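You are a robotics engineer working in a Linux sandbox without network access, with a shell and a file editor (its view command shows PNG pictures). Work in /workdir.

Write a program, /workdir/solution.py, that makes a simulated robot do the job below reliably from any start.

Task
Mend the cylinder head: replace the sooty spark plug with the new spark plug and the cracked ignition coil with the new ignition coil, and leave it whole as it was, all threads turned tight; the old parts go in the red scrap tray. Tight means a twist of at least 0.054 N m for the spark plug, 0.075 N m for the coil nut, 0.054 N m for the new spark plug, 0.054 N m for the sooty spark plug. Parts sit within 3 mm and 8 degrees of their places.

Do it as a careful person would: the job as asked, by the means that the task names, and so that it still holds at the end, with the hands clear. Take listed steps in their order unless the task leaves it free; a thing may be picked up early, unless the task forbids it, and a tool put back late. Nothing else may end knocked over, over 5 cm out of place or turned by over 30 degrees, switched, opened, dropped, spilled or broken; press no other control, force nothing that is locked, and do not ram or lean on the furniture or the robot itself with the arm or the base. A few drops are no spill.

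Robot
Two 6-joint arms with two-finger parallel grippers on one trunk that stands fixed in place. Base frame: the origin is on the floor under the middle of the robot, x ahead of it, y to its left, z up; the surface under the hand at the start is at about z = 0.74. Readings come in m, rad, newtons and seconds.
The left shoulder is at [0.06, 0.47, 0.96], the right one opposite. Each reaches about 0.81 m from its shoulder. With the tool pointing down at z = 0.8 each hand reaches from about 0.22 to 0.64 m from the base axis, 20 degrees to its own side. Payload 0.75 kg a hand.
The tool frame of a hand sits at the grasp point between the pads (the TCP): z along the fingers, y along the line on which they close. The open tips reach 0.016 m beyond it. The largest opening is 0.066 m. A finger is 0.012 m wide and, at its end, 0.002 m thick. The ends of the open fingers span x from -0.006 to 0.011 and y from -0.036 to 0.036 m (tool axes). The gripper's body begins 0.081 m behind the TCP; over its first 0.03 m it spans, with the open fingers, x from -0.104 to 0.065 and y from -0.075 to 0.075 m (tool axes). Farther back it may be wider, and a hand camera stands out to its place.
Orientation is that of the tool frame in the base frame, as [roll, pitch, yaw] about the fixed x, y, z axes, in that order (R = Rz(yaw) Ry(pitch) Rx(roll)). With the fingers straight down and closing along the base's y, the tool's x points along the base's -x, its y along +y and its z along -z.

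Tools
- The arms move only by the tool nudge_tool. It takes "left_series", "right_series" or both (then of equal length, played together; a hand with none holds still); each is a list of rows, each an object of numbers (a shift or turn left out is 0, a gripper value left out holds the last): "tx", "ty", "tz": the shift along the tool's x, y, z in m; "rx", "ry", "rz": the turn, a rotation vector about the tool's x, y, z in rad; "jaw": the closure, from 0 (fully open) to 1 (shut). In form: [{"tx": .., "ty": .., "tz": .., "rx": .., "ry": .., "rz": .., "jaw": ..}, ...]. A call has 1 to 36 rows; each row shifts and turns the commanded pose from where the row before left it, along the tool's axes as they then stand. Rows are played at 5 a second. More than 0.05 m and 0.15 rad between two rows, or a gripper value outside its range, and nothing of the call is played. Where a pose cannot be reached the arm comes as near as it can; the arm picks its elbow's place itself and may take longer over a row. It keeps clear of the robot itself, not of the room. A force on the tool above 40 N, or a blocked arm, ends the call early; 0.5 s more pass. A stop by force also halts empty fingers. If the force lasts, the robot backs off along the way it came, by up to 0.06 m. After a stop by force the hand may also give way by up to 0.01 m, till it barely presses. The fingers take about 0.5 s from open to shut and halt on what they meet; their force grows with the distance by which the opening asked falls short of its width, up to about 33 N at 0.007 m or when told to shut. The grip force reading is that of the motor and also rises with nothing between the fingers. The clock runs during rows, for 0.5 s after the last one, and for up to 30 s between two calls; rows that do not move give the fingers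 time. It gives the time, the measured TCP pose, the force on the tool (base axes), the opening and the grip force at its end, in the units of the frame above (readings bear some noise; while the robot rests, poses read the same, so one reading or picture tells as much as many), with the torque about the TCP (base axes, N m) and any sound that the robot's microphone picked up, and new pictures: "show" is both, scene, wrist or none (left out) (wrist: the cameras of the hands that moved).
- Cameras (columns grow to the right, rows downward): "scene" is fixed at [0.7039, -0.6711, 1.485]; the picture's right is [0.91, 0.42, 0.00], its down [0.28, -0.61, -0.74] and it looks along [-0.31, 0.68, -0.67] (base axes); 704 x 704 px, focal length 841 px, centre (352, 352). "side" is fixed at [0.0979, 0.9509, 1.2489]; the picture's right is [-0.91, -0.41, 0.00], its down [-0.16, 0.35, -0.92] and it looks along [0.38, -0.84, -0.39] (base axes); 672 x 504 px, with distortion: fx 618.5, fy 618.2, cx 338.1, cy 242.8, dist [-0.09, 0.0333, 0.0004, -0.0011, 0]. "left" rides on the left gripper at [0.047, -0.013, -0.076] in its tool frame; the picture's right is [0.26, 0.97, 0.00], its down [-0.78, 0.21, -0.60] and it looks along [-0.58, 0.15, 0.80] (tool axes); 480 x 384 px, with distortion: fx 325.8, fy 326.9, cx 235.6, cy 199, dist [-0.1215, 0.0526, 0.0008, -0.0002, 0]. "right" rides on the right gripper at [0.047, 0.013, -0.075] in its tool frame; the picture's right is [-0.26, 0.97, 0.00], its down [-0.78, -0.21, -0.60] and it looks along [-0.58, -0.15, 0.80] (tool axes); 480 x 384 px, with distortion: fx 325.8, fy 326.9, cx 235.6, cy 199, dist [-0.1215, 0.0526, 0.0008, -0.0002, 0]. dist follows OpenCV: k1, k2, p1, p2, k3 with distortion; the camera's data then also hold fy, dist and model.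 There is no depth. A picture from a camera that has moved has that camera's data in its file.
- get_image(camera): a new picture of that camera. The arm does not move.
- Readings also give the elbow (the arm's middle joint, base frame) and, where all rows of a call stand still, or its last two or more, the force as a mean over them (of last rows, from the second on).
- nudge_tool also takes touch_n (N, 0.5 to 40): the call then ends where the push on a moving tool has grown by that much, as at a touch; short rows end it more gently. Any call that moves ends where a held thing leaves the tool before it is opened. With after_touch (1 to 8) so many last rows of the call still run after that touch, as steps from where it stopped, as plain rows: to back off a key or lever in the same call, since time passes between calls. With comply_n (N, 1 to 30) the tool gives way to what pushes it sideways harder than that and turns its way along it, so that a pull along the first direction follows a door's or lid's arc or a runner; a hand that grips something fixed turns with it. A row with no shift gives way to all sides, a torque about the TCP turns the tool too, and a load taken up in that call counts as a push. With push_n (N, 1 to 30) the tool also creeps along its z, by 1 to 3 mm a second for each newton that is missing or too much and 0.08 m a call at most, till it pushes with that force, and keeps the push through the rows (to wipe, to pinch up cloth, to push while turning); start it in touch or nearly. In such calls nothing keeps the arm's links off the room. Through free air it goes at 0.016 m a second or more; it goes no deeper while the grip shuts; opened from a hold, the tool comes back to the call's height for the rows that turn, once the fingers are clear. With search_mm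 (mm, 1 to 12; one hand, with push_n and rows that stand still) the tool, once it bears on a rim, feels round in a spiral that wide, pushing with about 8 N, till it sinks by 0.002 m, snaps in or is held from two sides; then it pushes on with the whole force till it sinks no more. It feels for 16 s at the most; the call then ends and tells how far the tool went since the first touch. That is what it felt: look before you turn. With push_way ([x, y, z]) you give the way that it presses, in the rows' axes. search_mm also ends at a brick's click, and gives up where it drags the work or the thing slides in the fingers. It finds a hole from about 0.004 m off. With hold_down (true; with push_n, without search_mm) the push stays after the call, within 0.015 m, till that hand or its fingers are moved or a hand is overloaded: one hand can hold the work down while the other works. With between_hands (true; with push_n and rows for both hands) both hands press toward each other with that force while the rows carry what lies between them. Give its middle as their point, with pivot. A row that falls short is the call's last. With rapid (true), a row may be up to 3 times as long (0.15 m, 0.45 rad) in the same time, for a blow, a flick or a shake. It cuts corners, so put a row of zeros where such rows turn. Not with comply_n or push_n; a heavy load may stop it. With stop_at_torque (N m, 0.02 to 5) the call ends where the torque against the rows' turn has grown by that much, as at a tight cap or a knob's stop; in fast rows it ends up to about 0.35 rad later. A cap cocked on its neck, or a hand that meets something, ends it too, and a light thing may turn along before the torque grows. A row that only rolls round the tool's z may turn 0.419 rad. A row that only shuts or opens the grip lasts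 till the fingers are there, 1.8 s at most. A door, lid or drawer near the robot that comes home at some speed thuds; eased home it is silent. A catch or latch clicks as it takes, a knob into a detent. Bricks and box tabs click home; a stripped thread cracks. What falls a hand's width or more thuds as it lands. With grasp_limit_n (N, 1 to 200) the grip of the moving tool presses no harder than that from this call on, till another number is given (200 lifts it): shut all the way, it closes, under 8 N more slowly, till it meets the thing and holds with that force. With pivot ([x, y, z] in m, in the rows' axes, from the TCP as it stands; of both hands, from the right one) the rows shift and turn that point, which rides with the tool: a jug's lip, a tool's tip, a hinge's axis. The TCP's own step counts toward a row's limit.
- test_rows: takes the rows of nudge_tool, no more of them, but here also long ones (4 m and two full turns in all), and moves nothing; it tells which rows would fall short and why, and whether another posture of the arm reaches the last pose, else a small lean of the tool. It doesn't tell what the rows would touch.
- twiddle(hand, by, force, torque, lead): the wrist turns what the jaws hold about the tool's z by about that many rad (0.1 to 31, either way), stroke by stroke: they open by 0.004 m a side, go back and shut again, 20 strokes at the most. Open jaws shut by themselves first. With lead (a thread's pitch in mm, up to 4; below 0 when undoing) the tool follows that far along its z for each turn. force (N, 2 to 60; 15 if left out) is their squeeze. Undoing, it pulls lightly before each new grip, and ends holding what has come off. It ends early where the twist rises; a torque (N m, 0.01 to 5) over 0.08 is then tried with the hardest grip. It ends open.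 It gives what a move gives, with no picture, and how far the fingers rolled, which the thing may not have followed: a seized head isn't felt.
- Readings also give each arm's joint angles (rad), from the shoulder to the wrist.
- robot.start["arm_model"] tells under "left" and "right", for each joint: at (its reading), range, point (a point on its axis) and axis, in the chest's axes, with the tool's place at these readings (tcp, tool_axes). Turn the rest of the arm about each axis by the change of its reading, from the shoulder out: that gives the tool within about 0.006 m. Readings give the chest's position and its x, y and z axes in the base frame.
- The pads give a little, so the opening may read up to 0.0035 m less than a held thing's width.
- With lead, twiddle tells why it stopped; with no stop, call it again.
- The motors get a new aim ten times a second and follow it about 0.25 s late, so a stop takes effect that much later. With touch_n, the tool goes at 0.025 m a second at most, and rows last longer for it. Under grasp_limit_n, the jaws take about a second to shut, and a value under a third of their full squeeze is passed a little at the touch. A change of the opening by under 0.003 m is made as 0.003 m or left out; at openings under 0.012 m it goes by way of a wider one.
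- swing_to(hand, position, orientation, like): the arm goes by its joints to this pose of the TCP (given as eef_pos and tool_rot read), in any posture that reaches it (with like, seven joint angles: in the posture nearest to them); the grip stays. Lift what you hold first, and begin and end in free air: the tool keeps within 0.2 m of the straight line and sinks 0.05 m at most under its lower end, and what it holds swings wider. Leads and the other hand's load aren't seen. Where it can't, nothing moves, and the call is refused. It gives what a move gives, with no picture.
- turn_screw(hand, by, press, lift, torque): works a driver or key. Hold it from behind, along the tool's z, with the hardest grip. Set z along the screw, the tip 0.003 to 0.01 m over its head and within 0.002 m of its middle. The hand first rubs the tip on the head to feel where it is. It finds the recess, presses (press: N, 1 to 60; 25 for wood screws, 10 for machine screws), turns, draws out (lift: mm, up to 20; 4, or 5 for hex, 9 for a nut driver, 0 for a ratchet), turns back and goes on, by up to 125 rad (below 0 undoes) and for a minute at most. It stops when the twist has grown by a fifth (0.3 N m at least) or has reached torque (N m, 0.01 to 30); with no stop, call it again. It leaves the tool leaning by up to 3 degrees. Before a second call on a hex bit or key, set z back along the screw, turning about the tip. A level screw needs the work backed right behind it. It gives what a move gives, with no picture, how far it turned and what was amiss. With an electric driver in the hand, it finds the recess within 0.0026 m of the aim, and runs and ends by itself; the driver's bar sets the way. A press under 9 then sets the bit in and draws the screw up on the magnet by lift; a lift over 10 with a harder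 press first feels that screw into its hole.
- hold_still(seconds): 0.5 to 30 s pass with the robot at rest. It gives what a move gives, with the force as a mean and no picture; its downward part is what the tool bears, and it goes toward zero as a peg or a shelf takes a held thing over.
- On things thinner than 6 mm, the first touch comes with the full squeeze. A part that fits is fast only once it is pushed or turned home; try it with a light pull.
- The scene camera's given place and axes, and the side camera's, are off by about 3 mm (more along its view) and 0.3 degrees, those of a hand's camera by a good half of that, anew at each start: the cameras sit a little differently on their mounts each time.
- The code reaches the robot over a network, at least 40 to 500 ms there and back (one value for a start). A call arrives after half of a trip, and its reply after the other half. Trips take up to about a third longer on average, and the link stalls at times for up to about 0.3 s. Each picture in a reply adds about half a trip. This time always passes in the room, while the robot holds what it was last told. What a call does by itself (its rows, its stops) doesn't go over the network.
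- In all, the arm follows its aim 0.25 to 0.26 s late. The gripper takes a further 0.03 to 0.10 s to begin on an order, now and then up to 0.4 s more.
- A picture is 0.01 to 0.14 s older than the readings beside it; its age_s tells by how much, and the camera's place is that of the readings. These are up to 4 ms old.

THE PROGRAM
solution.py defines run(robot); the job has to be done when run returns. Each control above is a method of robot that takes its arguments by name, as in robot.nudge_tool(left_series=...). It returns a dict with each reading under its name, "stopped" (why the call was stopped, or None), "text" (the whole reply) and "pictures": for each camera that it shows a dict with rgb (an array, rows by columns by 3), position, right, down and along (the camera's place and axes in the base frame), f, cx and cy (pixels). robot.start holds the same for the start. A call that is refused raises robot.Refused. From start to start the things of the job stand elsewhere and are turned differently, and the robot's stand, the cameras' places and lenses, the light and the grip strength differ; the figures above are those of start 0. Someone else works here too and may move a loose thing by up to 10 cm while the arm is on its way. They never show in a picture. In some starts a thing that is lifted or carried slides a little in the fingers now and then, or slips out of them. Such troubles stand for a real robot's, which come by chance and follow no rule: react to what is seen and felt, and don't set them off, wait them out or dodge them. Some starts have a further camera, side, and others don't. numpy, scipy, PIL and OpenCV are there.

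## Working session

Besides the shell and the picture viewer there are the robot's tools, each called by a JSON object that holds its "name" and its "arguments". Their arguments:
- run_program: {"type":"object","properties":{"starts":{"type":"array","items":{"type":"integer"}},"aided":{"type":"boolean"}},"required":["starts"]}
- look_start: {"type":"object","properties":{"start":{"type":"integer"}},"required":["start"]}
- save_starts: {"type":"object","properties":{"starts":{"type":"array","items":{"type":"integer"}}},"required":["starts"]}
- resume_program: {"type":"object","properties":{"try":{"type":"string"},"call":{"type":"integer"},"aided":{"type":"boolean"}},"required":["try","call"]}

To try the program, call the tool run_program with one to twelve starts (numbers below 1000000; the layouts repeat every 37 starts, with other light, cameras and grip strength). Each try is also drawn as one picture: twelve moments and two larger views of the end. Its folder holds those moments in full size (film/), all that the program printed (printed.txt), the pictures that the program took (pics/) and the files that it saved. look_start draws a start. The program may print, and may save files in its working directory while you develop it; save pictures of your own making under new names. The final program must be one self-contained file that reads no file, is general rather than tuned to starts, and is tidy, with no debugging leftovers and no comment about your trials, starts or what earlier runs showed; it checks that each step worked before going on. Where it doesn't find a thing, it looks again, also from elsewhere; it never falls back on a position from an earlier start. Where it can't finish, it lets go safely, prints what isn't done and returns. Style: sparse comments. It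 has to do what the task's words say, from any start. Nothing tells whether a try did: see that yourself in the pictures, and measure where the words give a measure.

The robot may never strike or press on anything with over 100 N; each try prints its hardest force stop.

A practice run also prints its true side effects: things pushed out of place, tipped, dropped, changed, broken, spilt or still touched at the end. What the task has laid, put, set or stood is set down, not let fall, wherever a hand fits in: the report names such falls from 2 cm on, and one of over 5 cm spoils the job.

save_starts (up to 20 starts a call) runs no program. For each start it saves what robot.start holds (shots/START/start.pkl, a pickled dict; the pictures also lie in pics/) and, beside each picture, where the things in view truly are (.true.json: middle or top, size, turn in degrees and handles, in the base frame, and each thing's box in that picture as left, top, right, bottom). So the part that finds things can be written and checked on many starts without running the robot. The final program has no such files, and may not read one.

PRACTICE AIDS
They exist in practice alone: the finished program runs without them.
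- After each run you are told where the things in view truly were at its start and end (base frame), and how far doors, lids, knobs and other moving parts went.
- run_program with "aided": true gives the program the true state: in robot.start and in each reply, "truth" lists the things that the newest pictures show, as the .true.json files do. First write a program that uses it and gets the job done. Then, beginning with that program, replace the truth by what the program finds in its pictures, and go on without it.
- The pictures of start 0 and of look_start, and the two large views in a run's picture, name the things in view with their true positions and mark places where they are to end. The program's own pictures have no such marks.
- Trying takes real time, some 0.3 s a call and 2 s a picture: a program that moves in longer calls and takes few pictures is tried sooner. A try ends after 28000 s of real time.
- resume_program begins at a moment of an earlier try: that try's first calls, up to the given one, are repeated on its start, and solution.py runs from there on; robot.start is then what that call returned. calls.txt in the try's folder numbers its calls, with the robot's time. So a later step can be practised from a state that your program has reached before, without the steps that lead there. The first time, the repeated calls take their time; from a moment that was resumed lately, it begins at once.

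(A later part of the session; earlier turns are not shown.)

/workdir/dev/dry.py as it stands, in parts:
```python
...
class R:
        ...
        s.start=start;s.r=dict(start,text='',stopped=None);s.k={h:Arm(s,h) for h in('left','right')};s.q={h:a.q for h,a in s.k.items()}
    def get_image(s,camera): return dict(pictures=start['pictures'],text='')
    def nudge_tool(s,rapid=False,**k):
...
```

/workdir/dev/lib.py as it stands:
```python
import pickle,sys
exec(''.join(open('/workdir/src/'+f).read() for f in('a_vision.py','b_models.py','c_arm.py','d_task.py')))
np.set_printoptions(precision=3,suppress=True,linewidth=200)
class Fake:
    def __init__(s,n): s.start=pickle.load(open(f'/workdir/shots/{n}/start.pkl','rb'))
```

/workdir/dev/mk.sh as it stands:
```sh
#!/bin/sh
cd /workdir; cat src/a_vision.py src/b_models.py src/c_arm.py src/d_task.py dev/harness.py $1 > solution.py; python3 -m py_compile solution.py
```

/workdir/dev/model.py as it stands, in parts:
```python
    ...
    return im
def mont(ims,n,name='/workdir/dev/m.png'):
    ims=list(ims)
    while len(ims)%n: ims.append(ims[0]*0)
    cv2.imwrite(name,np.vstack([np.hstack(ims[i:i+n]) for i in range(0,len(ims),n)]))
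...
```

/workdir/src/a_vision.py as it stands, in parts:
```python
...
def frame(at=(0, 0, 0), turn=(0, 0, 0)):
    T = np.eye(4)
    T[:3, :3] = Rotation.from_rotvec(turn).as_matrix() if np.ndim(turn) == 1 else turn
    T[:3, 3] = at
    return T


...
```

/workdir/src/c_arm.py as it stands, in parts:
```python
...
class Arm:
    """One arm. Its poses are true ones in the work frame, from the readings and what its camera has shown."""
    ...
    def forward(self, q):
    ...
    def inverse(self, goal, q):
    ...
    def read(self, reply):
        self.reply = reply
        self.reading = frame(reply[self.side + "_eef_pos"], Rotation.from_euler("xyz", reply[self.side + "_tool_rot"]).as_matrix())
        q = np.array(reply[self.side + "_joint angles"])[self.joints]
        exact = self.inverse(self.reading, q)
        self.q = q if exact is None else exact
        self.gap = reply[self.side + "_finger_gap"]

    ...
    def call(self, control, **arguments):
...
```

```bash
cd /workdir && for s in 25 8 23 10; do echo == $s; python3 dev/dry.py $s 2>&1 | grep -A1 'solution.py' | grep -v "^--\|File" | head -4 | cut -c1-170; grep -B3 Traceback /tmp/dry/trace.txt | cut -c1-150; done
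```

```text
== 25
    job.survey_head();return abuse(job)
    job.find_block()
    self.right.travel(downward(self.from_base(x, y, 1.04), yaw), pace=0.04, gap=Arm.OPEN, rest=2, show="wrist")
    self.go(*[raised(p, height - p[2, 3]) for p in (pose, goal) if p[2, 3] < height - 0.003], goal, **options)
    at [-31. -22. 160.] miss [-0. -0.  0.] 0.0
#40 74s R   3r g21.0 F[ 0  0 -1] T-0.03
    at [-31.  -21.9 200. ] miss [ 0.   0.1 -0. ] 0.1
Traceback (most recent call last):
== 8
    checkpoint(job,'a');job.undo_nut();arm.see_held(spread((2,.5,2),(.5,4,.1)));checkpoint(job,'b');job.park_nut()
    arm.travel(raised(goal, 0.015))
    self.go(*[raised(p, height - p[2, 3]) for p in (pose, goal) if p[2, 3] < height - 0.003], goal, **options)
    if not self.move(*goals, **options):
#33 103s R lifts  5r g13.0 F[0 0 0] T-0.03
    at [-31.  -22.  176.6] miss [ 0.  -0.   0.1] 0.0
CHECKPOINT b 33
Traceback (most recent call last):
== 23
    checkpoint(job,'a');job.undo_nut();arm.see_held(spread((2,.5,2),(.5,4,.1)));checkpoint(job,'b');job.park_nut()
    if not self.strokes(nut, -sweep, 3, 0.5 if batch == 1 else 1):
    return arm.spin(arm.roll(-first * angle) + turn + ([loose] + arm.roll(-angle) + turn) * (count - 1), **options)
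    self.lead = (self.lead - self.call("nudge_tool", **{self.side + "_series": rows}, **options)) * [1, 1, 1, 1, 1, 0]
    at [-31. -22. 182.] miss [-0. -0. -0.] 0.0
#16 44s R reach_for  4r g22.0 F[ 0 -1  0] T0.0
    at [-31. -22. 160.] miss [-0. -0. -0.] 0.0
Traceback (most recent call last):
== 10
    checkpoint(job,'a');job.undo_nut();arm.see_held(spread((2,.5,2),(.5,4,.1)));checkpoint(job,'b');job.park_nut()
    if not self.strokes(nut, -sweep, 3, 0.5 if batch == 1 else 1):
    return arm.spin(arm.roll(-first * angle) + turn + ([loose] + arm.roll(-angle) + turn) * (count - 1), **options)
    self.lead = (self.lead - self.call("nudge_tool", **{self.side + "_series": rows}, **options)) * [1, 1, 1, 1, 1, 0]
    at [-31. -22. 182.] miss [-0. -0. -0.] 0.0
#16 42s R reach_for  4r g22.0 F[0 0 0] T0.0
    at [-31. -22. 160.] miss [-0. -0. -0.] 0.0
Traceback (most recent call last):
```

```bash
cd /workdir && sed -i 's/^NUT_SEAT = .*/NUT_SEAT = COIL_SEAT @ frame(EAR)/' src/b_models.py && cat > dev/dr.sh <<'E'
#!/bin/sh
cd /workdir; for s in "$@"; do echo "== $s" $(python3 dev/dry.py $s 2>/tmp/dry_err); grep -A1 'solution.py' /tmp/dry_err | grep -v "^--\|File" | head -4 | cut -c1-170; tail -1 /tmp/dry_err; grep -B2 Traceback /tmp/dry/trace.txt | cut -c1-150; done
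E
chmod +x dev/dr.sh; dev/mk.sh dev/x.py; dev/dr.sh 25 8 23 10
```

```text
== 25 time 132.60000000000048
== 8 time 404.1999999999912
== 23 time 403.3999999999912
== 10 time 400.39999999999145
```

{"name": "run_program", "arguments": {"starts": [25,8,23,10], "aided": true}}

```text
start 25: the program ran to its end; ended at 189 s after 83 calls; force stops 0; side effects: none; picture: runs/011_start25/film.png
truly, at the start (base frame, m): cylinder head middle [0.405, -0.055, 0.814], turned -90.0 degrees; spark plug middle [0.383, 0.027, 0.834], turned -90.0 degrees; ignition coil middle [0.378, 0.024, 0.871], turned -90.0 degrees; coil nut middle [0.352, 0.005, 0.886], turned -90.0 degrees; spark plug middle [0.383, -0.055, 0.834], turned -90.0 degrees; ignition coil middle [0.378, -0.058, 0.871], turned -90.0 degrees; coil nut middle [0.352, -0.077, 0.886], turned -90.0 degrees; new spark plug middle [0.363, -0.315, 0.781], turned -57.0 degrees; new ignition coil middle [0.394, -0.374, 0.778], turned -57.0 degrees; coil nut middle [0.352, -0.159, 0.886], turned -90.0 degrees; sooty spark plug middle [0.383, -0.137, 0.834], turned -90.0 degrees; cracked ignition coil middle [0.378, -0.14, 0.871], turned -90.0 degrees; red scrap tray top [0.34, 0.225, 0.744], turned -90.0 degrees; red scrap tray middle [0.34, 0.225, 0.755], turned -90.0 degrees; spares block middle [0.382, -0.346, 0.754], turned -57.0 degrees
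truly, at the end (base frame, m): cylinder head middle [0.405, -0.055, 0.814], turned -90.0 degrees; spark plug middle [0.383, 0.027, 0.834], turned -90.0 degrees; ignition coil middle [0.378, 0.024, 0.871], turned -90.0 degrees; coil nut middle [0.352, 0.005, 0.886], turned -90.0 degrees; spark plug middle [0.383, -0.055, 0.834], turned -90.0 degrees; ignition coil middle [0.378, -0.058, 0.871], turned -90.0 degrees; coil nut middle [0.352, -0.077, 0.886], turned -90.0 degrees; new spark plug middle [0.372, -0.331, 0.781], turned -57.0 degrees; new ignition coil middle [0.403, -0.391, 0.778], turned -57.0 degrees; coil nut middle [0.352, -0.159, 0.886], turned -90.0 degrees; sooty spark plug middle [0.383, -0.137, 0.834], turned -90.0 degrees; cracked ignition coil middle [0.378, -0.14, 0.871], turned -90.0 degrees; red scrap tray top [0.341, 0.244, 0.744], turned -91.0 degrees; spares block middle [0.392, -0.362, 0.754], turned -57.0 degrees; red scrap tray middle [0.341, 0.244, 0.755], turned -91.0 degrees; leaflet middle [0.642, 0.315, 0.873], turned -91.0 degrees

start 8: the program crashed; ended at 95 s after 30 calls; force stops 1, the hardest at 40 N; side effects: none; picture: runs/011_start8/film.png
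truly, at the start (base frame, m): cylinder head middle [0.405, 0.045, 0.814], turned -90.0 degrees; spark plug middle [0.383, 0.127, 0.834], turned -90.0 degrees; ignition coil middle [0.378, 0.124, 0.871], turned -90.0 degrees; coil nut middle [0.352, 0.105, 0.886], turned -90.0 degrees; spark plug middle [0.383, 0.045, 0.834], turned -90.0 degrees; ignition coil middle [0.378, 0.042, 0.871], turned -90.0 degrees; coil nut middle [0.352, 0.023, 0.886], turned -90.0 degrees; new spark plug middle [0.435, -0.151, 0.781], turned -117.0 degrees; new ignition coil middle [0.4, -0.208, 0.778], turned -117.0 degrees; coil nut middle [0.352, -0.059, 0.886], turned -90.0 degrees; sooty spark plug middle [0.383, -0.037, 0.834], turned -90.0 degrees; cracked ignition coil middle [0.378, -0.04, 0.871], turned -90.0 degrees; red scrap tray top [0.34, 0.325, 0.744], turned -90.0 degrees; spares block middle [0.418, -0.183, 0.754], turned -117.0 degrees; red scrap tray middle [0.34, 0.325, 0.755], turned -90.0 degrees
truly, at the end (base frame, m): cylinder head middle [0.405, 0.045, 0.814], turned -90.0 degrees; spark plug middle [0.383, 0.127, 0.834], turned -90.0 degrees; ignition coil middle [0.378, 0.124, 0.871], turned -90.0 degrees; coil nut middle [0.352, 0.105, 0.886], turned -90.0 degrees; spark plug middle [0.383, 0.045, 0.834], turned -90.0 degrees; ignition coil middle [0.378, 0.042, 0.871], turned -90.0 degrees; coil nut middle [0.352, 0.023, 0.886], turned -90.0 degrees; new spark plug middle [0.435, -0.151, 0.781], turned -117.0 degrees; new ignition coil middle [0.4, -0.208, 0.778], turned -117.0 degrees; coil nut middle [0.352, -0.059, 0.89], turned 143.0 degrees; sooty spark plug middle [0.383, -0.037, 0.834], turned -90.0 degrees; cracked ignition coil middle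 [0.378, -0.04, 0.871], turned -90.0 degrees; red scrap tray top [0.34, 0.325, 0.744], turned -90.0 degrees; spares block middle [0.418, -0.183, 0.754], turned -117.0 degrees; red scrap tray middle [0.34, 0.325, 0.755], turned -90.0 degrees; leaflet middle [0.603, 0.409, 0.873], turned -96.0 degrees
Traceback (most recent call last):
  File "solution.py", line 1111, in run
    checkpoint(job,'a');job.undo_nut();arm.see_held(spread((2,.5,2),(.5,4,.1)));checkpoint(job,'b');job.park_nut()
                        ~~~~~~~~~~~~^^
  File "solution.py", line 863, in undo_nut
    arm.go(grip(turns, sweep / 2), gap=0.02, rest=0)
    ~~~~~~^^^^^^^^^^^^^^^^^^^^^^^^^^^^^^^^^^^^^^^^^^
  File "solution.py", line 660, in go
    raise Trouble("the arm was stopped on its way: %s" % self.reply["stopped"])
<run_path>.Trouble: the arm was stopped on its way: stopped in row 1 (right hand): the force on the tool passed its limit at 40 N (the readings are from after the stop); the commanded pose is now the measured one

start 23: the program crashed; ended at 60 s after 25 calls; force stops 1, the hardest at 40 N; side effects: head nut is still touched; picture: runs/011_start23/film.png
truly, at the start (base frame, m): cylinder head middle [0.505, -0.055, 0.814], turned -90.0 degrees; spark plug middle [0.483, 0.027, 0.834], turned -90.0 degrees; ignition coil middle [0.478, 0.024, 0.871], turned -90.0 degrees; coil nut middle [0.452, 0.005, 0.886], turned -90.0 degrees; spark plug middle [0.483, -0.055, 0.834], turned -90.0 degrees; ignition coil middle [0.478, -0.058, 0.871], turned -90.0 degrees; coil nut middle [0.452, -0.077, 0.886], turned -90.0 degrees; new spark plug middle [0.331, -0.17, 0.781], turned -98.0 degrees; new ignition coil middle [0.317, -0.235, 0.778], turned -98.0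 degrees; coil nut middle [0.452, -0.159, 0.886], turned -90.0 degrees; sooty spark plug middle [0.483, -0.137, 0.834], turned -90.0 degrees; cracked ignition coil middle [0.478, -0.14, 0.871], turned -90.0 degrees; red scrap tray top [0.44, 0.225, 0.744], turned -90.0 degrees; red scrap tray middle [0.44, 0.225, 0.755], turned -90.0 degrees; spares block middle [0.326, -0.206, 0.754], turned -98.0 degrees; leaflet middle [0.691, 0.271, 0.873], turned -75.0 degrees
truly, at the end (base frame, m): cylinder head middle [0.505, -0.055, 0.814], turned -90.0 degrees; spark plug middle [0.483, 0.027, 0.834], turned -90.0 degrees; ignition coil middle [0.478, 0.024, 0.871], turned -90.0 degrees; coil nut middle [0.452, 0.005, 0.886], turned -90.0 degrees; spark plug middle [0.483, -0.055, 0.834], turned -90.0 degrees; ignition coil middle [0.478, -0.058, 0.871], turned -90.0 degrees; coil nut middle [0.452, -0.077, 0.886], turned -90.0 degrees; new spark plug middle [0.331, -0.17, 0.781], turned -98.0 degrees; new ignition coil middle [0.317, -0.235, 0.778], turned -98.0 degrees; coil nut middle [0.452, -0.159, 0.886], turned -88.0 degrees; sooty spark plug middle [0.483, -0.137, 0.834], turned -90.0 degrees; cracked ignition coil middle [0.478, -0.14, 0.871], turned -90.0 degrees; red scrap tray top [0.44, 0.225, 0.744], turned -90.0 degrees; spares block middle [0.326, -0.206, 0.754], turned -98.0 degrees; red scrap tray middle [0.44, 0.225, 0.755], turned -90.0 degrees; leaflet middle [0.691, 0.271, 0.873], turned -75.0 degrees
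Traceback (most recent call last):
  File "solution.py", line 1111, in run
    checkpoint(job,'a');job.undo_nut();arm.see_held(spread((2,.5,2),(.5,4,.1)));checkpoint(job,'b');job.park_nut()
                        ~~~~~~~~~~~~^^
  File "solution.py", line 855, in undo_nut
    raise Trouble("the nut could not be turned")
<run_path>.Trouble: the nut could not be turned

start 10: the program crashed; ended at 199 s after 65 calls; force stops 0; side effects: head coil old is still touched; picture: runs/011_start10/film.png
truly, at the start (base frame, m): cylinder head middle [0.405, -0.155, 0.814], turned -90.0 degrees; spark plug middle [0.383, -0.073, 0.834], turned -90.0 degrees; ignition coil middle [0.378, -0.076, 0.871], turned -90.0 degrees; coil nut middle [0.352, -0.095, 0.886], turned -90.0 degrees; spark plug middle [0.383, -0.155, 0.834], turned -90.0 degrees; ignition coil middle [0.378, -0.158, 0.871], turned -90.0 degrees; coil nut middle [0.352, -0.177, 0.886], turned -90.0 degrees; new spark plug middle [0.394, -0.34, 0.781], turned -114.0 degrees; new ignition coil middle [0.362, -0.399, 0.778], turned -114.0 degrees; coil nut middle [0.352, -0.259, 0.886], turned -90.0 degrees; sooty spark plug middle [0.383, -0.237, 0.834], turned -90.0 degrees; cracked ignition coil middle [0.378, -0.24, 0.871], turned -90.0 degrees; red scrap tray top [0.34, 0.125, 0.744], turned -90.0 degrees; red scrap tray middle [0.34, 0.125, 0.755], turned -90.0 degrees; spares block middle [0.379, -0.372, 0.754], turned -114.0 degrees; leaflet middle [0.637, 0.187, 0.873], turned -80.0 degrees
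truly, at the end (base frame, m): cylinder head middle [0.405, -0.155, 0.814], turned -90.0 degrees; spark plug middle [0.383, -0.073, 0.834], turned -90.0 degrees; ignition coil middle [0.378, -0.076, 0.871], turned -90.0 degrees; coil nut middle [0.352, -0.095, 0.886], turned -90.0 degrees; spark plug middle [0.383, -0.155, 0.834], turned -90.0 degrees; ignition coil middle [0.378, -0.158, 0.871], turned -90.0 degrees; coil nut middle [0.352, -0.177, 0.886], turned -90.0 degrees; new spark plug middle [0.394, -0.34, 0.781], turned -114.0 degrees; new ignition coil middle [0.362, -0.399, 0.778], turned -114.0 degrees; coil nut middle [0.442, -0.494, 0.745], turned -180.0 degrees; sooty spark plug middle [0.383, -0.237, 0.834], turned -90.0 degrees; cracked ignition coil middle [0.294, -0.009, 0.978], turned -135.0 degrees; red scrap tray top [0.34, 0.125, 0.744], turned -90.0 degrees; red scrap tray middle [0.34, 0.125, 0.755], turned -90.0 degrees; leaflet middle [0.637, 0.187, 0.873], turned -80.0 degrees; spares block middle [0.379, -0.372, 0.754], turned -114.0 degrees
Traceback (most recent call last):
  File "solution.py", line 1112, in run
    checkpoint(job,'c');job.pull_coil();checkpoint(job,'d');job.hand_over();job.discard()
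                                                            ~~~~~~~~~~~~~^^
  File "solution.py", line 941, in hand_over
    raise Trouble("the left hand missed the " + part.name)
<run_path>.Trouble: the left hand missed the cracked ignition coil
```

```bash
cd /workdir; sed -n '/reach_for/,/find_block/p' runs/011_start25/trace.txt | head -48 | cut -c1-260; echo; sed -n '/CHECKPOINT a/,/Traceback/p' runs/011_start8/trace.txt | cut -c1-260; sed -n '/CHECKPOINT a/,/Traceback/p' runs/011_start23/trace.txt | cut -c1-260
```

```text
#11 35s R reach_for  9r g22.4 F[0 0 0] T-0.04
    at [-30.1 -21.9 183.4] miss [0.9 0.1 1.4] 0.4
    fit59 n1055 q0.80 d [-0.   0.2  0.2 -0.1 -0.  -0. ]
#12 37s R reach_for  2r g22.4 F[2 1 0] T0.0
    at [-30.3 -23.2 180.5] miss [ 0.7 -1.2 -1.5] 0.2
#13 38s R reach_for  2r g22.4 F[1 1 0] T0.01
    at [-31.6 -22.2 181. ] miss [-0.6 -0.2 -1. ] 0.2
#14 40s R reach_for  4r g22.4 F[0 0 1] T0.06
    at [-31.2 -20.8 161.8] miss [-0.3  1.2  1.8] 0.5
#15 42s R reach_for  2r g22.4 F[-1 -2 -1] T-0.03
    at [-31.2 -22.2 159.2] miss [-0.3 -0.2 -0.8] 0.2
#16 43s R reach_for  2r g22.4 F[ 1  0 -2] T-0.01
    at [-30.7 -22.  159.9] miss [ 0.3  0.  -0.1] 0.2
#17 45s R   1r g13.9 F[-2 -1  0] T0.04
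#18 46s R   3r g13.9 F[0 1 0] T-0.07
#19 48s R   3r g13.9 F[-2  1  0] T-0.13 CN<-31,-22,146 y-89 t0>
#20 50s R   3r g13.9 F[-2 -1 -2] T-0.15 CN<-31,-22,146 y-87 t0>
#21 51s R   3r g13.9 F[-2 -1 -1] T-0.12 CN<-31,-22,146 y-86 t0>
#22 53s R   3r g13.9 F[ 1  1 -1] T-0.11
#23 54s R   3r g13.9 F[ 0  1 -1] T-0.1
#24 56s R   3r g13.9 F[1 1 0] T0.13
#25 58s R   3r g13.9 F[ 0  0 -3] T0.15 CN<-31,-22,146 y-88 t0>
#26 59s R   3r g13.9 F[ 1  1 -2] T0.13 CN<-31,-22,146 y-90 t0>
#27 61s R   3r g13.9 F[1 0 0] T0.17
#28 62s R   3r g13.9 F[ 0  0 -1] T0.17
#29 64s R   3r g13.9 F[-1  0 -2] T0.1
#30 65s R   3r g13.9 F[1 0 0] T0.1
#31 67s R   3r g13.6 F[ 0  0 -2] T0.04
#32 69s R   3r g13.6 F[0 0 0] T0.05
#33 70s R   3r g13.6 F[ 0  0 -3] T0.0
#34 72s R   3r g13.3 F[1 1 0] T0.02
#35 74s R   3r g13.3 F[1 0 0] T-0.06
#36 75s R   3r g12.9 F[0 1 0] T-0.16
#37 77s R   3r g12.6 F[-2  0  1] T-0.13
#38 79s R   5r g20.4 F[2 2 0] T0.04
    at [-30.9 -21.2 161.1] miss [0.1 0.8 1.1] 0.5
#39 80s R   1r g13.9 F[2 1 0] T0.0
#40 82s R   3r stop_=0.12 g12.2 F[0 0 0] T-0.07 stopped in row 2 (right hand): the torque grew by the amount asked; the commanded pose is now the measured one CN<-31,-22,146 y-68 t0>
#41 83s R   2r g21.1 F[0 0 1] T0.0 CN<-31,-22,146 y-66 t0>
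    at [-32.  -22.1 159.7] miss [-1.  -0.1 -0.3] 0.9
#42 84s R   1r g12.2 F[-1 -1  6] T0.01 CN<-31,-22,146 y-64 t0>
#43 86s R   3r stop_=2 g12.2 F[-4 -4 11] T0.13 CN<-31,-22,146 y-90 t0>
#44 89s R   11r g21.4 F[-2 -2  0] T-0.04
    at [-30.8 -23.2 158.5] miss [ 0.2 -1.2 -1.5] 1.3
#45 91s R   1r g13.9 F[-4 -3  8] T0.02
#46 92s R   3r stop_=2 g13.3 F[-6 -4  6] T0.25
#47 95s R   7r g21.4 F[2 1 1] T0.01
    at [-30.5 -21.3 159.1] miss [ 0.5  0.7 -0.9] 2.1

CHECKPOINT a 18
#19 51s R reach_for  13r g22.1 F[-1  0  0] T-0.01
    at [-30.4 -23.  181.8] miss [ 0.5 -1.  -0.2] 0.5
    fit59 n865 q0.79 d [ 0.2 -0.2  0.1 -0.  -0.   0. ]
#20 53s R reach_for  4r g22.1 F[0 1 2] T-0.01
    at [-30.5 -21.4 159.4] miss [ 0.5  0.6 -0.6] 0.3
#21 54s R reach_for  2r g22.1 F[2 3 0] T0.0
    at [-31.4 -21.4 159.3] miss [-0.4  0.6 -0.7] 0.2
#22 55s R reach_for  2r g22.1 F[1 2 0] T-0.01
    at [-31.3 -21.6 159.3] miss [-0.3  0.4 -0.7] 0.2
#23 64s R strokes  27r g12.0 F[-1  0  0] T-0.05 CN<-31,-22,147 y139 t0>
#24 65s R undo_nut  1r g19.7 F[-5 -5  2] T-0.05
    at [-31.1 -22.7 162. ] miss [-0.1 -0.7  1. ] 0.3
#25 74s R strokes  29r g12.0 F[-2 -4  4] T0.03 CN<-31,-22,148 y23 t0>
#26 75s R undo_nut  1r g19.7 F[-1 -1  1] T-0.03
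    at [-31.8 -22.8 160.8] miss [-0.9 -0.8 -1.1] 0.6
#27 84s R strokes  29r g12.0 F[1 1 0] T0.0 CN<-31,-22,149 y-98 t0>
#28 85s R undo_nut  1r g19.9 F[-3 -5  0] T-0.01
    at [-31.9 -22.  162.2] miss [-0.9 -0.  -0.6] 0.5
#29 94s R strokes  29r g12.0 F[-3 -4  2] T0.01 CN<-31,-22,150 y143 t0>
#30 95s R undo_nut  1r g20.2 F[-1 -3  0] T-0.01 stopped in row 1 (right hand): the force on the tool passed its limit at 40 N (the readings are from after the stop); the commanded pose is now the measured one
    at [-31.8 -22.5 162.5] miss [-0.8 -0.5 -1.3] 0.7
Traceback (most recent call last):
CHECKPOINT a 18
#19 49s R reach_for  12r g22.1 F[1 0 2] T0.01
    at [-31.8 -23.7 178.8] miss [-0.8 -1.8 -3.2] 0.6
    fit59 n840 q0.75 d [ 0.1  0.3 -0.2 -0.   0.  -0. ]
#20 51s R reach_for  2r g22.1 F[ 1  1 -1] T0.01
    at [-29.4 -20.9 183. ] miss [1.6 1.1 1. ] 0.3
#21 52s R reach_for  2r g22.1 F[ 2  1 -1] T-0.01
    at [-31.1 -21.2 182.4] miss [-0.1  0.8  0.4] 0.1
#22 53s R reach_for  4r g22.1 F[0 0 1] T-0.02
    at [-30.9 -20.9 157.8] miss [ 0.1  1.1 -2.2] 0.3
#23 54s R reach_for  2r g22.1 F[ 3  3 -1] T0.0
    at [-31.2 -22.4 155.8] miss [-0.2 -0.4 -4.2] 0.5
#24 55s R reach_for  2r g22.1 F[ 1  1 -1] T0.01
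    at [-31.3 -22.4 155.8] miss [-0.3 -0.4 -4.2] 0.4
#25 60s R strokes  27r g22.1 F[-2 -2 -1] T-0.02 stopped in row 13 (right hand): the force on the tool passed its limit at 40 N (the readings are from after the stop); the commanded pose is now the measured one CN<-31,-22,146 y-88 t0>
Traceback (most recent call last):
```

```bash
cd /workdir && sed -n '/find_block/,/Traceback/p' runs/011_start10/trace.txt | cut -c1-220
```

```text
#11 31s R find_block  8r g66.0 F[ 1  1 -1] T0.01
    at [-115.5  -60.1  302. ] miss [-1.7  1.3  1. ] 0.6
    footprint [  -8.9 -134.5    0. ] -25 1.23
    fit12 n225 q0.86 d [ 5.2  0.1 -2.   0.2 -0.3  0.8]
    fit12 n209 q0.42 d [-4.8 -0.1 -1.3  0.1 -0.3  1. ]
#12 34s L ready_left  1r g66.0 F[ 1 -1  0] T0.02
    fit8 n277 q0.98 d [0.3 2.  1.  0.2 0.2 0.2]
#13 35s L ready_left  1r g24.1 F[1 0 1] T0.01
    fit8 n320 q0.95 d [-0.  -0.   0.2  0.  -0.1  0. ]
#14 37s L ready_left  1r g44.9 F[ 2 -2  1] T0.0
    fit8 n302 q0.96 d [ 0.1 -0.  -0.   0.  -0.1 -0.1]
#15 38s L ready_left  1r g66.0 F[1 0 1] T-0.04
    fit8 n235 q0.97 d [-0.1  0.  -0.  -0.   0.   0. ]
#16 42s L ready_left  10r g66.0 F[-2  2 -1] T-0.01
    at [-51.3 441.6 277.3] miss [ 0.   3.3 -3.6] 0.2
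    fit59 n434 q0.71 d [ -3.1 -13.4  21.5  -2.5   0.6   0.4]
#17 45s L ready_left  10r g66.0 F[-1  2 -1] T0.01
    at [-81.6 358.5 279.8] miss [ 0.1  0.  -1.1] 0.4
    fit59 n253 q0.81 d [ 0.1 -0.3 -1.3  0.   0.2 -0. ]
#18 48s L find_tray  8r g66.0 F[1 0 0] T0.01
    at [-80.8 568.7 301.1] miss [-0.2  0.2  0.1] 0.6
    footprint [-38.7 373.6   0. ] 0 0.81
CHECKPOINT a 18
#19 52s R reach_for  10r g22.1 F[0 0 1] T-0.04
    at [-30.5 -22.8 181.6] miss [ 0.5 -0.8 -0.4] 0.4
    fit59 n820 q0.80 d [ 0.2 -0.1 -0.  -0.  -0.1 -0. ]
#20 54s R reach_for  4r g22.1 F[1 0 1] T0.0
    at [-30.1 -22.4 160.8] miss [ 0.9 -0.4  0.8] 0.1
#21 55s R reach_for  2r g22.1 F[0 0 0] T-0.01
    at [-30.9 -23.3 158.2] miss [ 0.1 -1.3 -1.8] 0.1
#22 56s R reach_for  2r g22.1 F[-2  0 -2] T-0.05
    at [-31.3 -23.1 159.4] miss [-0.3 -1.1 -0.6] 0.3
#23 65s R strokes  27r g12.2 F[-4 -4  1] T-0.02 CN<-31,-22,147 y143 t0>
#24 66s R undo_nut  1r g19.5 F[-4 -2  5] T-0.05
    at [-31.  -23.1 161.8] miss [ 0.  -1.1  0.8] 0.4
#25 75s R strokes  29r g12.2 F[0 1 1] T0.01 CN<-31,-22,148 y23 t0>
#26 76s R undo_nut  1r g19.5 F[-5 -4  2] T-0.02
    at [-31.2 -22.9 161.6] miss [-0.2 -0.9 -0.2] 0.4
#27 85s R strokes  29r g11.9 F[-4 -2  4] T-0.06 CN<-31,-22,149 y-98 t0>
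#28 86s R undo_nut  1r g19.8 F[1 1 0] T-0.04
    at [-31.6 -22.4 162.1] miss [-0.6 -0.4 -0.7] 0.2
#29 95s R strokes  29r g12.2 F[ 0 -1  0] T-0.02 CN<-31,-22,150 y143 t0>
#30 96s R undo_nut  1r g20.1 F[-2 -2  0] T0.0
    at [-31.1 -21.8 163.5] miss [-0.1  0.2 -0.3] 0.5
#31 106s R strokes  29r g11.9 F[-5 -3  4] T-0.03 CN<-31,-22,150 y20 t0>
#32 107s R undo_nut  1r g19.8 F[ 1  0 -1] T0.0 CN<-31,-22,150 y21 t0>
    at [-30.  -21.8 164.4] miss [ 1.   0.2 -0.3] 0.2
#33 116s R strokes  29r g13.5 F[0 0 2] T0.0 CN<-31,-22,151 y-80 t0>
#34 117s R undo_nut  1r g19.5 F[-2 -2  0] T-0.04 CN<-31,-22,151 y-79 t0>
    at [-30.3 -20.8 166.5] miss [0.7 1.2 0.8] 0.5
#35 126s R strokes  29r g12.2 F[-5 -3  8] T-0.05 CN<-31,-22,152 y139 t0>
#36 127s R undo_nut  1r g20.1 F[ 3  2 -1] T0.0
    at [-30.7 -20.9 166.3] miss [ 0.3  1.1 -0.3] 0.6
#37 136s R strokes  29r g11.9 F[1 2 0] T-0.01 CN<-31,-22,153 y21 t0>
#38 137s R undo_nut  1r g11.9 F[2 2 0] T0.01
#39 139s R lifts  5r g11.9 F[  6   5 -22] T0.02
    at [-31.1 -21.5 169.8] miss [-0.3 -0.6 -7.6] 0.6
#40 140s R lifts  2r g11.9 F[ 2  1 -4] T0.02
    at [-30.8 -21.6 169.8] miss [ 0.  -0.7  2.4] 0.4
#41 142s R undo_nut  1r g20.1 F[-1  0  2] T-0.02
#42 143s R undo_nut  1r g20.1 F[1 0 1] T0.0
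    at [-29.7 -21.3 168.1] miss [1.3 0.7 1.1] 0.5
#43 152s R strokes  29r g11.9 F[1 1 3] T0.02 CN<-31,-22,153 y-99 t0>
#44 153s R undo_nut  1r g11.9 F[0 0 4] T0.02
#45 154s R lifts  5r g11.9 F[ 0 -1 -3] T0.01 CN<-30,-21,163 y-99 t0>
    at [-29.8 -20.8 175.6] miss [ 0.4  0.3 -0.7] 0.1
#46 pic
    fit3 n118 q0.52 d [ 0.2  0.3  1.8  0.2 -0.4  0. ]
CHECKPOINT b 46
#47 161s R park_nut  23r g11.9 F[0 0 1] T0.02 CN<60,-258,22 y-179 t1>
    at [  59.5 -256.9   34.8] miss [-0.5  3.1  0.8] 0.8
#48 163s R park_nut  7r touch=4 g11.9 F[0 0 6] T0.0 stopped in row 6 (right hand): the force on the tool changed by as much as was asked; the commanded pose now lies on the row's line, as far along as the tool got CN<59,
    at [  58.6 -256.7   17.7] miss [-1.4  3.3  4.7] 0.9
#49 164s R park_nut  1r g35.0 F[1 0 0] T-0.01 CN<59,-257,5 y-180 t0>
#50 166s R park_nut  4r g35.0 F[ 2  0 -1] T-0.05
    at [  56.2 -256.7   55.9] miss [-2.5 -0.2 -2. ] 0.3
CHECKPOINT c 50
#51 171s R reach_for  17r g45.9 F[1 1 1] T-0.02
    at [  0.5   0.  186.1] miss [-1.9 -1.7 -1.9] 0.8
    fit56 n709 q0.78 d [ 0.2  0.1  0.3  0.1 -0.   0. ]
#52 172s R reach_for  2r g45.9 F[1 1 0] T0.01
    at [  2.7   1.3 187.4] miss [ 0.3 -0.4 -0.6] 0.2
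#53 174s R reach_for  4r g45.9 F[0 0 1] T0.0
    at [  2.    1.2 156.5] miss [-0.4 -0.5 -1.5] 0.3
#54 175s R reach_for  2r g45.9 F[ 1  1 -1] T0.02
    at [  2.1   1.4 156.4] miss [-0.4 -0.3 -1.6] 0.2
#55 176s R reach_for  2r g45.9 F[ 0  0 -2] T-0.01
    at [  2.3   0.7 157. ] miss [-0.1 -1.  -1. ] 0.4
#56 178s R pull_coil  1r g29.4 F[ 0  0 -3] T-0.02
#57 180s R pull_coil  8r g29.4 F[ 1  0 -4] T-0.02 heard: pop CIC<-5,-3,147 y-90 t0>
    at [  1.1   1.  173.2] miss [-0.5 -0.4 -3.7] 0.1
#58 182s R pull_coil  7r g29.4 F[-1  0 -2] T0.0 CIC<-5,-3,178 y-90 t0>
    at [  1.5   1.2 204.5] miss [-0.1 -0.2 -2.3] 0.4
CHECKPOINT d 58
#59 185s R hand_over  10r g29.4 F[ 3  2 -2] T0.01 CIC<-89,2,225 y-125 t1>
    at [-81.3   1.9 251.5] miss [-0.9  1.9  1.5] 0.4
#60 188s R hand_over  11r g29.4 F[-2 -2 -3] T0.07 CIC<-89,227,237 y-135 t45>
    at [-80.9 208.  255.3] miss [-0.6 -3.7 -2.5] 0.8
    fit4 n245 q0.60 d [ 0.3 -0.1  0.2 -0.3 -0.9 -0.3]
#61 193s L hand_over  14r g66.0 F[-2  1  0] T-0.08 CIC<-89,228,237 y-135 t45>
    at [-82.  263.7 253.6] miss [ 1.8  1.7 -2.4] 0.8
    fit12 n517 q0.41 d [-0.6 -0.6 -1.7 -0.9  0.5  0.9]
#62 195s L hand_over  4r g66.0 F[-1  3  0] T-0.07 CIC<-88,228,238 y-135 t45>
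    at [-83.  237.1 228.7] miss [ 0.8 -0.2 -2.5] 0.2
#63 196s L hand_over  2r g66.0 F[ 2 -2 -1] T-0.02
    at [-83.1 237.5 228.4] miss [ 0.7  0.2 -2.8] 0.6
#64 197s L hand_over  2r g66.0 F[ 2 -2  0] T0.02
    at [-83.2 237.5 228.6] miss [ 0.6  0.2 -2.6] 0.2
#65 199s L hand_over  1r g17.2 F[ 2 -2  0] T-0.06 CIC<-89,228,238 y-135 t45>
Traceback (most recent call last):
```

```bash
cd /workdir && cat > dev/fric.py <<'E'
exec(open('/workdir/dev/lib.py').read())
def cmds(run,side='right'):
    n=int(run.split('start')[1]);L=pickle.load(open(f'/workdir/runs/{run}/log.pkl','rb'))
    a=Arm(Fake(n%37),side);P=None;out=[]
    for k,name,kw,r in L:
        if name!='nudge_tool' or side+'_series' not in kw: continue
        q0=a.q.copy()
        if P is None: P=a.reading.copy()
        for w in kw[side+'_series']:
            t=np.array([w.get(x,0) for x in('tx','ty','tz','rx','ry','rz')]);P=P@frame(t[:3],t[3:])
        a.read(r)
        if r['stopped']: P=a.reading.copy();continue
        qc=a.inverse(P,a.q);out.append((k,a.q.copy(),a.q-q0,qc-a.q,len(kw[side+'_series'])))
    return out
if __name__=='__main__':
    np.set_printoptions(precision=1,suppress=True)
    for run in sys.argv[1:]:
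        print(run)
        for k,q,dq,d,n in cmds(run): 
            if np.abs(dq[:5]).max()>1e-4 or n>1: print(k,n,q[1:3].round(2).tolist(),'moved',dq[:5]*1e3,'lead',d[:5]*1e3)
E
python3 dev/fric.py 011_start23 011_start8 | cut -c1-150; python3 - <<'E'
import pickle
L=pickle.load(open('/workdir/runs/011_start8/log.pkl','rb'))
for k,n,kw,r in L[-3:]:
    if n=='nudge_tool' and len(kw['right_series'])<3: print(k,kw)
print(L[-1][3]['text'])
E
```

```text
011_start23
2 9 [-0.17, 1.81] moved [ 969.  -207.2  306.2  -12.  -118.2] lead [-2.5  3.2 -8.2 14.2 -3.4]
3 1 [-0.17, 1.81] moved [-0.1  0.6 -1.  -0.   0.3] lead [-2.4  2.6 -7.2 14.2 -3.7]
4 1 [-0.17, 1.8] moved [ 0.1  1.6 -2.  -0.7 -3.6] lead [-2.4  0.9 -5.2 14.9 -0.1]
5 1 [-0.17, 1.8] moved [ 0.1  1.3 -1.7  0.   0.4] lead [-2.5 -0.4 -3.5 14.9 -0.5]
6 1 [-0.17, 1.8] moved [-0.1  0.3 -0.6 -0.   0.3] lead [-2.5 -0.7 -2.9 14.9 -0.9]
7 10 [0.26, 1.28] moved [ 705.5  431.  -520.     4.5   94.9] lead [ -5.6  -0.6 -28.9  18.5  13. ]
8 10 [0.58, 0.99] moved [-127.9  319.1 -296.    18.7  -19.5] lead [ -7.1  -5.3 -13.4  21.8   2.3]
9 24 [0.52, 1.2] moved [ -99.1  -60.3  214.7   12.4 -150.3] lead [ -4.7 -24.4 -12.8  15.7   2.8]
10 12 [0.54, 1.18] moved [ 45.8  18.3 -17.6 -14.  -16.1] lead [ -1.8  -1.1 -19.2  17.9   2.5]
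11 9 [-0.3, 1.94] moved [ -16.4 -835.4  757.3    9.9   70.7] lead [-16.2 -10.2  -2.2  18.6   1.7]
19 12 [0.56, 1.23] moved [ -16.4  852.4 -707.7   -2.1 -121.4] lead [ -2.7   1.5 -13.8  17.5   0.8]
20 2 [0.56, 1.22] moved [  2.2   0.3 -14.7  -1.2  -0.6] lead [ -1.1 -19.6 -15.8  18.8   0.7]
21 2 [0.55, 1.22] moved [ 0.6 -0.9  3.6  2.6  3. ] lead [ -2.  -19.1  -2.   18.3  -2.9]
22 4 [0.58, 1.26] moved [  0.1  26.1  39.4   0.5 -61.5] lead [-2.1 -5.8  2.3 16.2 -3.8]
23 2 [0.58, 1.27] moved [-0.5  0.2  6.5 -3.8 -3.5] lead [ -3.3 -31.6   0.9  17.5  -3.3]
24 2 [0.58, 1.27] moved [-0.6 -1.8  3.2  1.9 -3.5] lead [ -3.1 -30.1  -1.3  20.6  -0.6]
011_start8
2 11 [-0.18, 1.82] moved [-921.1 -565.7  748.3   19.1 -192.1] lead [ 12.6  -6.4  -5.6 -17.8  -0.3]
3 1 [-0.18, 1.82] moved [ 0.  -0.3  0.6  0.  -0.3] lead [ 12.6  -6.1  -6.2 -17.8   0.1]
4 1 [-0.18, 1.82] moved [-0.   0.   1.   0.7 -3.2] lead [ 12.6  -6.1  -7.2 -18.5   3.2]
5 1 [-0.18, 1.82] moved [ 0.  -0.3  0.6  0.  -0.3] lead [ 12.6  -5.8  -7.8 -18.5   3.6]
6 1 [-0.19, 1.82] moved [ 0.4 -0.6  0.6 -1.   0.2] lead [ 12.1  -5.2  -8.4 -17.5   3.4]
7 10 [0.26, 1.27] moved [ 717.4  448.7 -551.8  -25.1  103.8] lead [  2.4   9.5 -12.9  -5.8   9.1]
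8 9 [0.63, 0.9] moved [ 170.1  370.2 -371.2    1.8  -14.8] lead [ 1.3  4.3  2.9 -1.6 -5.6]
9 24 [0.52, 1.2] moved [ -91.7 -110.1  300.8    1.1 -185.4] lead [ -1.3 -22.5   9.5  -2.5  -7. ]
10 12 [0.56, 1.15] moved [ 36.5  33.7 -45.4   1.1  -2.3] lead [ 4.2  6.5 -6.6 -5.2 -1.1]
11 10 [-0.32, 1.97] moved [-308.3 -874.2  822.3    9.7   42.7] lead [ 3.8 -2.5 -3.4 -9.4  9.6]
19 13 [0.55, 1.22] moved [ 283.5  872.  -751.2  -18.4 -105.2] lead [ 1.3 12.1  1.8 -1.3 -0.8]
20 4 [0.58, 1.26] moved [  0.9  23.1  36.7   2.2 -62.6] lead [-1.   8.9  5.7  4.7  0.1]
21 2 [0.58, 1.26] moved [-1.7 -0.5  1.5  8.4  0.6] lead [ -1.7 -12.3   6.   -2.1  -0. ]
22 2 [0.58, 1.26] moved [-0.4 -0.4  0.7 -0.  -0.3] lead [ -1.5 -12.1   5.6  -7.7  -0. ]
23 27 [0.57, 1.27] moved [ 0.1 -7.4  3.5 -3.   1. ] lead [-1.4 -4.7  2.2 -5.3 -1.1]
24 1 [0.57, 1.26] moved [ 1.   1.5 -2.6 -3.6  3.7] lead [-2.1 12.7 -8.6 -1.9  1.6]
25 29 [0.58, 1.26] moved [-2.   6.  -6.1  2.6 10.4] lead [-0.1  6.6 -2.5 -4.5 -8.7]
26 1 [0.58, 1.26] moved [ 2.2 -0.2 -0.  -0.4 -1.1] lead [  0.1 -13.6   7.5  -1.4 -10.2]
27 29 [0.57, 1.27] moved [ -0.9  -6.8   8.1   0.6 -11.1] lead [ 1.1 -6.8 -0.5 -2.   1. ]
28 1 [0.57, 1.26] moved [ 1.7  0.5 -1.9  0.1  1.4] lead [ -0.7  11.7 -12.3  -0.8   6. ]
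29 29 [0.58, 1.25] moved [ -2.6   6.5 -12.    0.2  15.8] lead [ 1.9  5.2 -0.3 -1.1 -9.9]
28 {'right_series': [{'tx': -0.0012741473674027746, 'ty': -0.0003654797745804572, 'tz': 0.005662302002664266, 'rx': -0.006510310016079416, 'ry': 0.009838231655949966, 'rz': 0.001356706554969977, 'jaw': 0.696969696969697}], 'rapid': False}
30 {'right_series': [{'tx': 0.00067496218070309, 'ty': 0.0007550260142601406, 'tz': -0.007821492279320497, 'rx': 0.0056763741644201325, 'ry': -0.012189624313743553, 'rz': -0.0009050317968310232, 'jaw': 0.696969696969697}], 'rapid': False}
time_s: 94.8
left_eef_pos: [0.2955, 0.329, 1.0431]
left_tool_rot: [-3.082, 0.009, 2.306]
left_wrist_force: [-0.1, -0.6, 0.1]
left_ft_torque: [-0.02, -0.03, 0.01]
left_finger_gap: 0.066
left_gripper_force: 0.0
left_joint angles: [0.497, -0.271, 0.0, 1.916, 0.058, 1.506, -0.344]
left_elbow: [0.0401, 0.4811, 1.2651]
right_eef_pos: [0.3504, -0.0574, 0.9028]
right_tool_rot: [-3.138, 0.003, -1.704]
right_wrist_force: [-0.7, -2.6, 0.2]
right_ft_torque: [0.07, -0.05, -0.01]
right_finger_gap: 0.0202
right_gripper_force: 0.1
right_joint angles: [0.958, 0.576, 0.0, 1.253, -0.002, 1.309, -0.48]
right_elbow: [0.183, -0.2951, 1.1791]
right joints allow a turn about the tool's z of: [3.491, -2.443]
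chest position: [-0.0001, -0.0001, 0.96]
chest axes: [[1.0, 0.0, 0.0], [0.0, 1.0, 0.0], [0.0, 0.0, 1.0]]
stops so far: 1, the hardest at 40 N
stopped in row 1 (right hand): the force on the tool passed its limit at 40 N (the readings are from after the stop); the commanded pose is now the measured one
```

```bash
cd /workdir && cat > dev/fric2.py <<'E'
import sys;args=sys.argv[1:];sys.argv=sys.argv[:1]
__name__='x';exec(open('/workdir/dev/fric.py').read())
def data(run,side):
    n=int(run.split('start')[1]);L=pickle.load(open(f'/workdir/runs/{run}/log.pkl','rb'))
    a=Arm(Fake(n%37),side);P=None;out=[];seg=0
    for k,name,kw,r in L:
        if name!='nudge_tool' or side+'_series' not in kw: continue
        q0=a.q.copy()
        if P is None: P=a.reading.copy();qq=a.q
        Q=[qq]
        for w in kw[side+'_series']:
            t=np.array([w.get(x,0) for x in('tx','ty','tz','rx','ry','rz')]);P=P@frame(t[:3],t[3:])
            x=a.inverse(P,Q[-1]);Q.append(Q[-1] if x is None else x)
        a.read(r);qq=Q[-1]
        if r['stopped'] or 'out of reach' in r['text']: P=a.reading.copy();qq=a.q;seg+=1;continue
        Q=np.array(Q);s=np.zeros(6)
        for j in range(6):
            d=Q[-1,j]-Q[::-1,j];i=np.argmax(np.abs(d)>.035)
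            if np.abs(d[i])>.035 and (d[:i]*np.sign(d[i])>=-1e-3).all(): s[j]=np.sign(d[i])
        pose,J=a.forward(a.q)
        out.append((seg,a.q.copy(),s,Q[-1]-a.q,np.abs(J[2,1]),np.abs(J[2,2]),len(Q)))
    return out
np.set_printoptions(precision=1,suppress=True)
for run in args:
  for side in('right','left'):
    D=data(run,side);res=[]
    for j in range(6):
        R=[d for d in D if d[2][j]];segs=sorted({d[0] for d in R})
        if len(R)<len(segs)+4: res.append('-');continue
        lev=lambda d:(d[4] if j==1 else d[5] if j==2 else 1)
        A=np.array([[d[2][j]*lev(d)]+([lev(d)] if j in(1,2) else [])+[d[0]==g for g in segs] for d in R],float);b=np.array([d[3][j] for d in R])*1e3
        x=np.linalg.lstsq(A,b,rcond=None)[0];res.append(f'{x[0]:.1f}'+(f'/{x[1]:.0f}' if j in(1,2) else '')+f'(±{np.std(A@x-b):.1f},{len(R)})')
    if set(res)!={'-'}: print(run,side[0],*res)
E
python3 dev/fric2.py 011_start25 011_start10 011_start8 011_start23 005_start25 004_start24 006_start1 006_start5 006_start7 2>&1 | tail -20
```

```text
011_start25 r 1.5(±6.7,10) 30.3/-78(±3.9,22) 29.3/-62(±5.3,18) - 5.4(±4.4,22) 6.4(±9.1,31)
011_start25 l 0.7(±9.1,6) 23.9/-49(±3.1,8) 11.5/-23(±4.1,8) - 0.4(±1.5,6) 3.7(±5.2,7)
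011_start10 r 0.3(±2.4,9) 29.9/-36(±2.5,14) 25.4/-27(±3.8,10) - 4.2(±3.3,15) 3.4(±4.4,19)
011_start10 l -2.1(±1.5,6) 45.4/-76(±3.2,6) 24.1/124(±2.8,6) - 2.9(±5.2,5) -0.1(±3.8,5)
011_start8 r -1.4(±3.9,7) 30.8/-56(±2.0,7) 9.9/-440(±5.8,8) - 5.7(±2.4,6) 3.8(±6.1,11)
011_start23 r 1.3(±1.5,5) 23.0/-47(±2.2,8) 16.9/-47(±7.7,7) - 4.1(±4.0,6) 0.2(±5.0,7)
Traceback (most recent call last):
  File "/workdir/dev/fric2.py", line 26, in <module>
    D=data(run,side);res=[]
  File "/workdir/dev/fric2.py", line 6, in data
    for k,name,kw,r in L:
        ^^^^^^^^^^^
ValueError: too many values to unpack (expected 4)
```

```bash
cd /workdir && cat > dev/m.py <<'E'
import sys,cv2,numpy as np,glob
# m.py ncol width run:call[:x0,y0,x1,y1] ...   (overlay if there is one, else raw picture)
import pickle
nc,w=int(sys.argv[1]),int(sys.argv[2]);ims=[];run=None;LG={}
for a in sys.argv[3:]:
    p=a.split(':')
    if p[0]: run=glob.glob(f'/workdir/runs/{p[0]}')[0]
    raw=p[1].endswith('r');n=int(p[1].rstrip('r'));im=None if raw else cv2.imread(f'{run}/ov/{n:03d}.jpg')
    if im is None:
        if run not in LG: LG[run]={l[0]:l for l in pickle.load(open(run+'/log.pkl','rb'))}
        im=list(LG[run][n][3]['pictures'].values())[-1]['rgb'][...,::-1];im=(255*(cv2.resize(im,None,fx=2,fy=2,interpolation=cv2.INTER_CUBIC)/255.)**.7).astype(np.uint8)
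    if len(p)>2: x0,y0,x1,y1=[2*int(v) for v in p[2].split(',')];im=im[y0:y1,x0:x1]
    im=cv2.resize(im,(w,int(w*.8)),interpolation=cv2.INTER_AREA);cv2.putText(im,run[-2:]+':'+str(n),(3,14),0,.5,(0,255,255),1);ims.append(im)
while len(ims)%nc: ims.append(0*ims[0])
cv2.imwrite('/workdir/dev/m.png',np.vstack([np.hstack(ims[i:i+nc]) for i in range(0,len(ims),nc)]))
E
grep -n "fit\|fetch\|footp" runs/011_start25/trace.txt | sed -n '/fetch/,$p' | cut -c1-150 | head -40; python3 dev/m.py 3 620 011_start10:46 :50 :60 :61 :16 :11
```

```text
82:#50 104s R fetch_spare  7r g66.0 F[-2  0  0] T0.01
84:    fit12 n367 q0.84 d [-1.1  0.4  0.4  0.1  0.5 -0.1]
87:    fit12 n374 q0.84 d [ 0.4  0.1  0.1  0.  -0.2  0. ]
94:#55 113s R fetch_spare  1r g8.8 F[ 0 -1  0] T0.02
95:#56 116s R fetch_spare  8r g8.8 F[ 0  0 -3] T-0.01 NSP<-21,-178,80 y-57 t0>
97:    fit4 n83 q0.30 d [-0.8  0.1 -0.8  0.3  0.5  0. ]
103:#60 126s R fetch_spare  14r g66.0 F[-2 -1  1] T-0.03
105:    fit12 n332 q0.95 d [-0.3  0.4 -0.4  0.6 -0.4  0.2]
108:    fit12 n364 q0.93 d [-0.1 -0.1  0.2 -0.1  0.1 -0.1]
113:#64 134s R fetch_spare  1r g29.2 F[0 0 4] T-0.04 NSP<-20,-178,41 y-57 t0> NIC<12,-237,39 y-57 t0>
114:#65 137s R fetch_spare  7r g29.2 F[ 0  0 -4] T-0.01 NIC<10,-238,76 y-58 t0>
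116:    fit5 n312 q0.77 d [-0.5  0.4  0.1 -0.1 -0.8 -0.5]
130:    fit12 n243 q0.31 d [-0.1  0.4 -0.6  0.2  0.4  0.2]
131:    footprint [   3.1 -218.7    0. ] 35 0.81
132:    fit12 n185 q0.76 d [-0.1 -8.5  0.7 -0.6 -1.9 -2.3]
133:    fit12 n160 q0.54 d [ 0.2  8.5  0.2  0.1  0.  -2.2]
135:    fit8 n245 q0.98 d [ 3.2 -1.8 -3.8  0.3  0.3  0.5]
137:    fit8 n306 q0.97 d [-0.  -0.1  0.2 -0.  -0.2 -0.1]
139:    fit8 n318 q0.98 d [-0.1  0.   0.3  0.  -0.1 -0.1]
141:    fit8 n247 q0.90 d [ 0.   0.  -0.2  0.   0.   0. ]
144:    fit59 n1028 q0.71 d [  6.2   8.7 -12.5   2.   -1.8  -0.5]
147:    fit59 n613 q0.79 d [-1.5  1.9 -2.1  0.2  0.2  0.1]
150:    footprint [-42.  363.4   0. ] 0 1.13
159:    footprint [-38.7 380.8   0. ] 0 0.78[ WARN:0@0.043] global loadsave.cpp:275 findDecoder imread_('/workdir/runs/011_start10/ov/050.jpg'): can't open/read file: check file path/integrity
```

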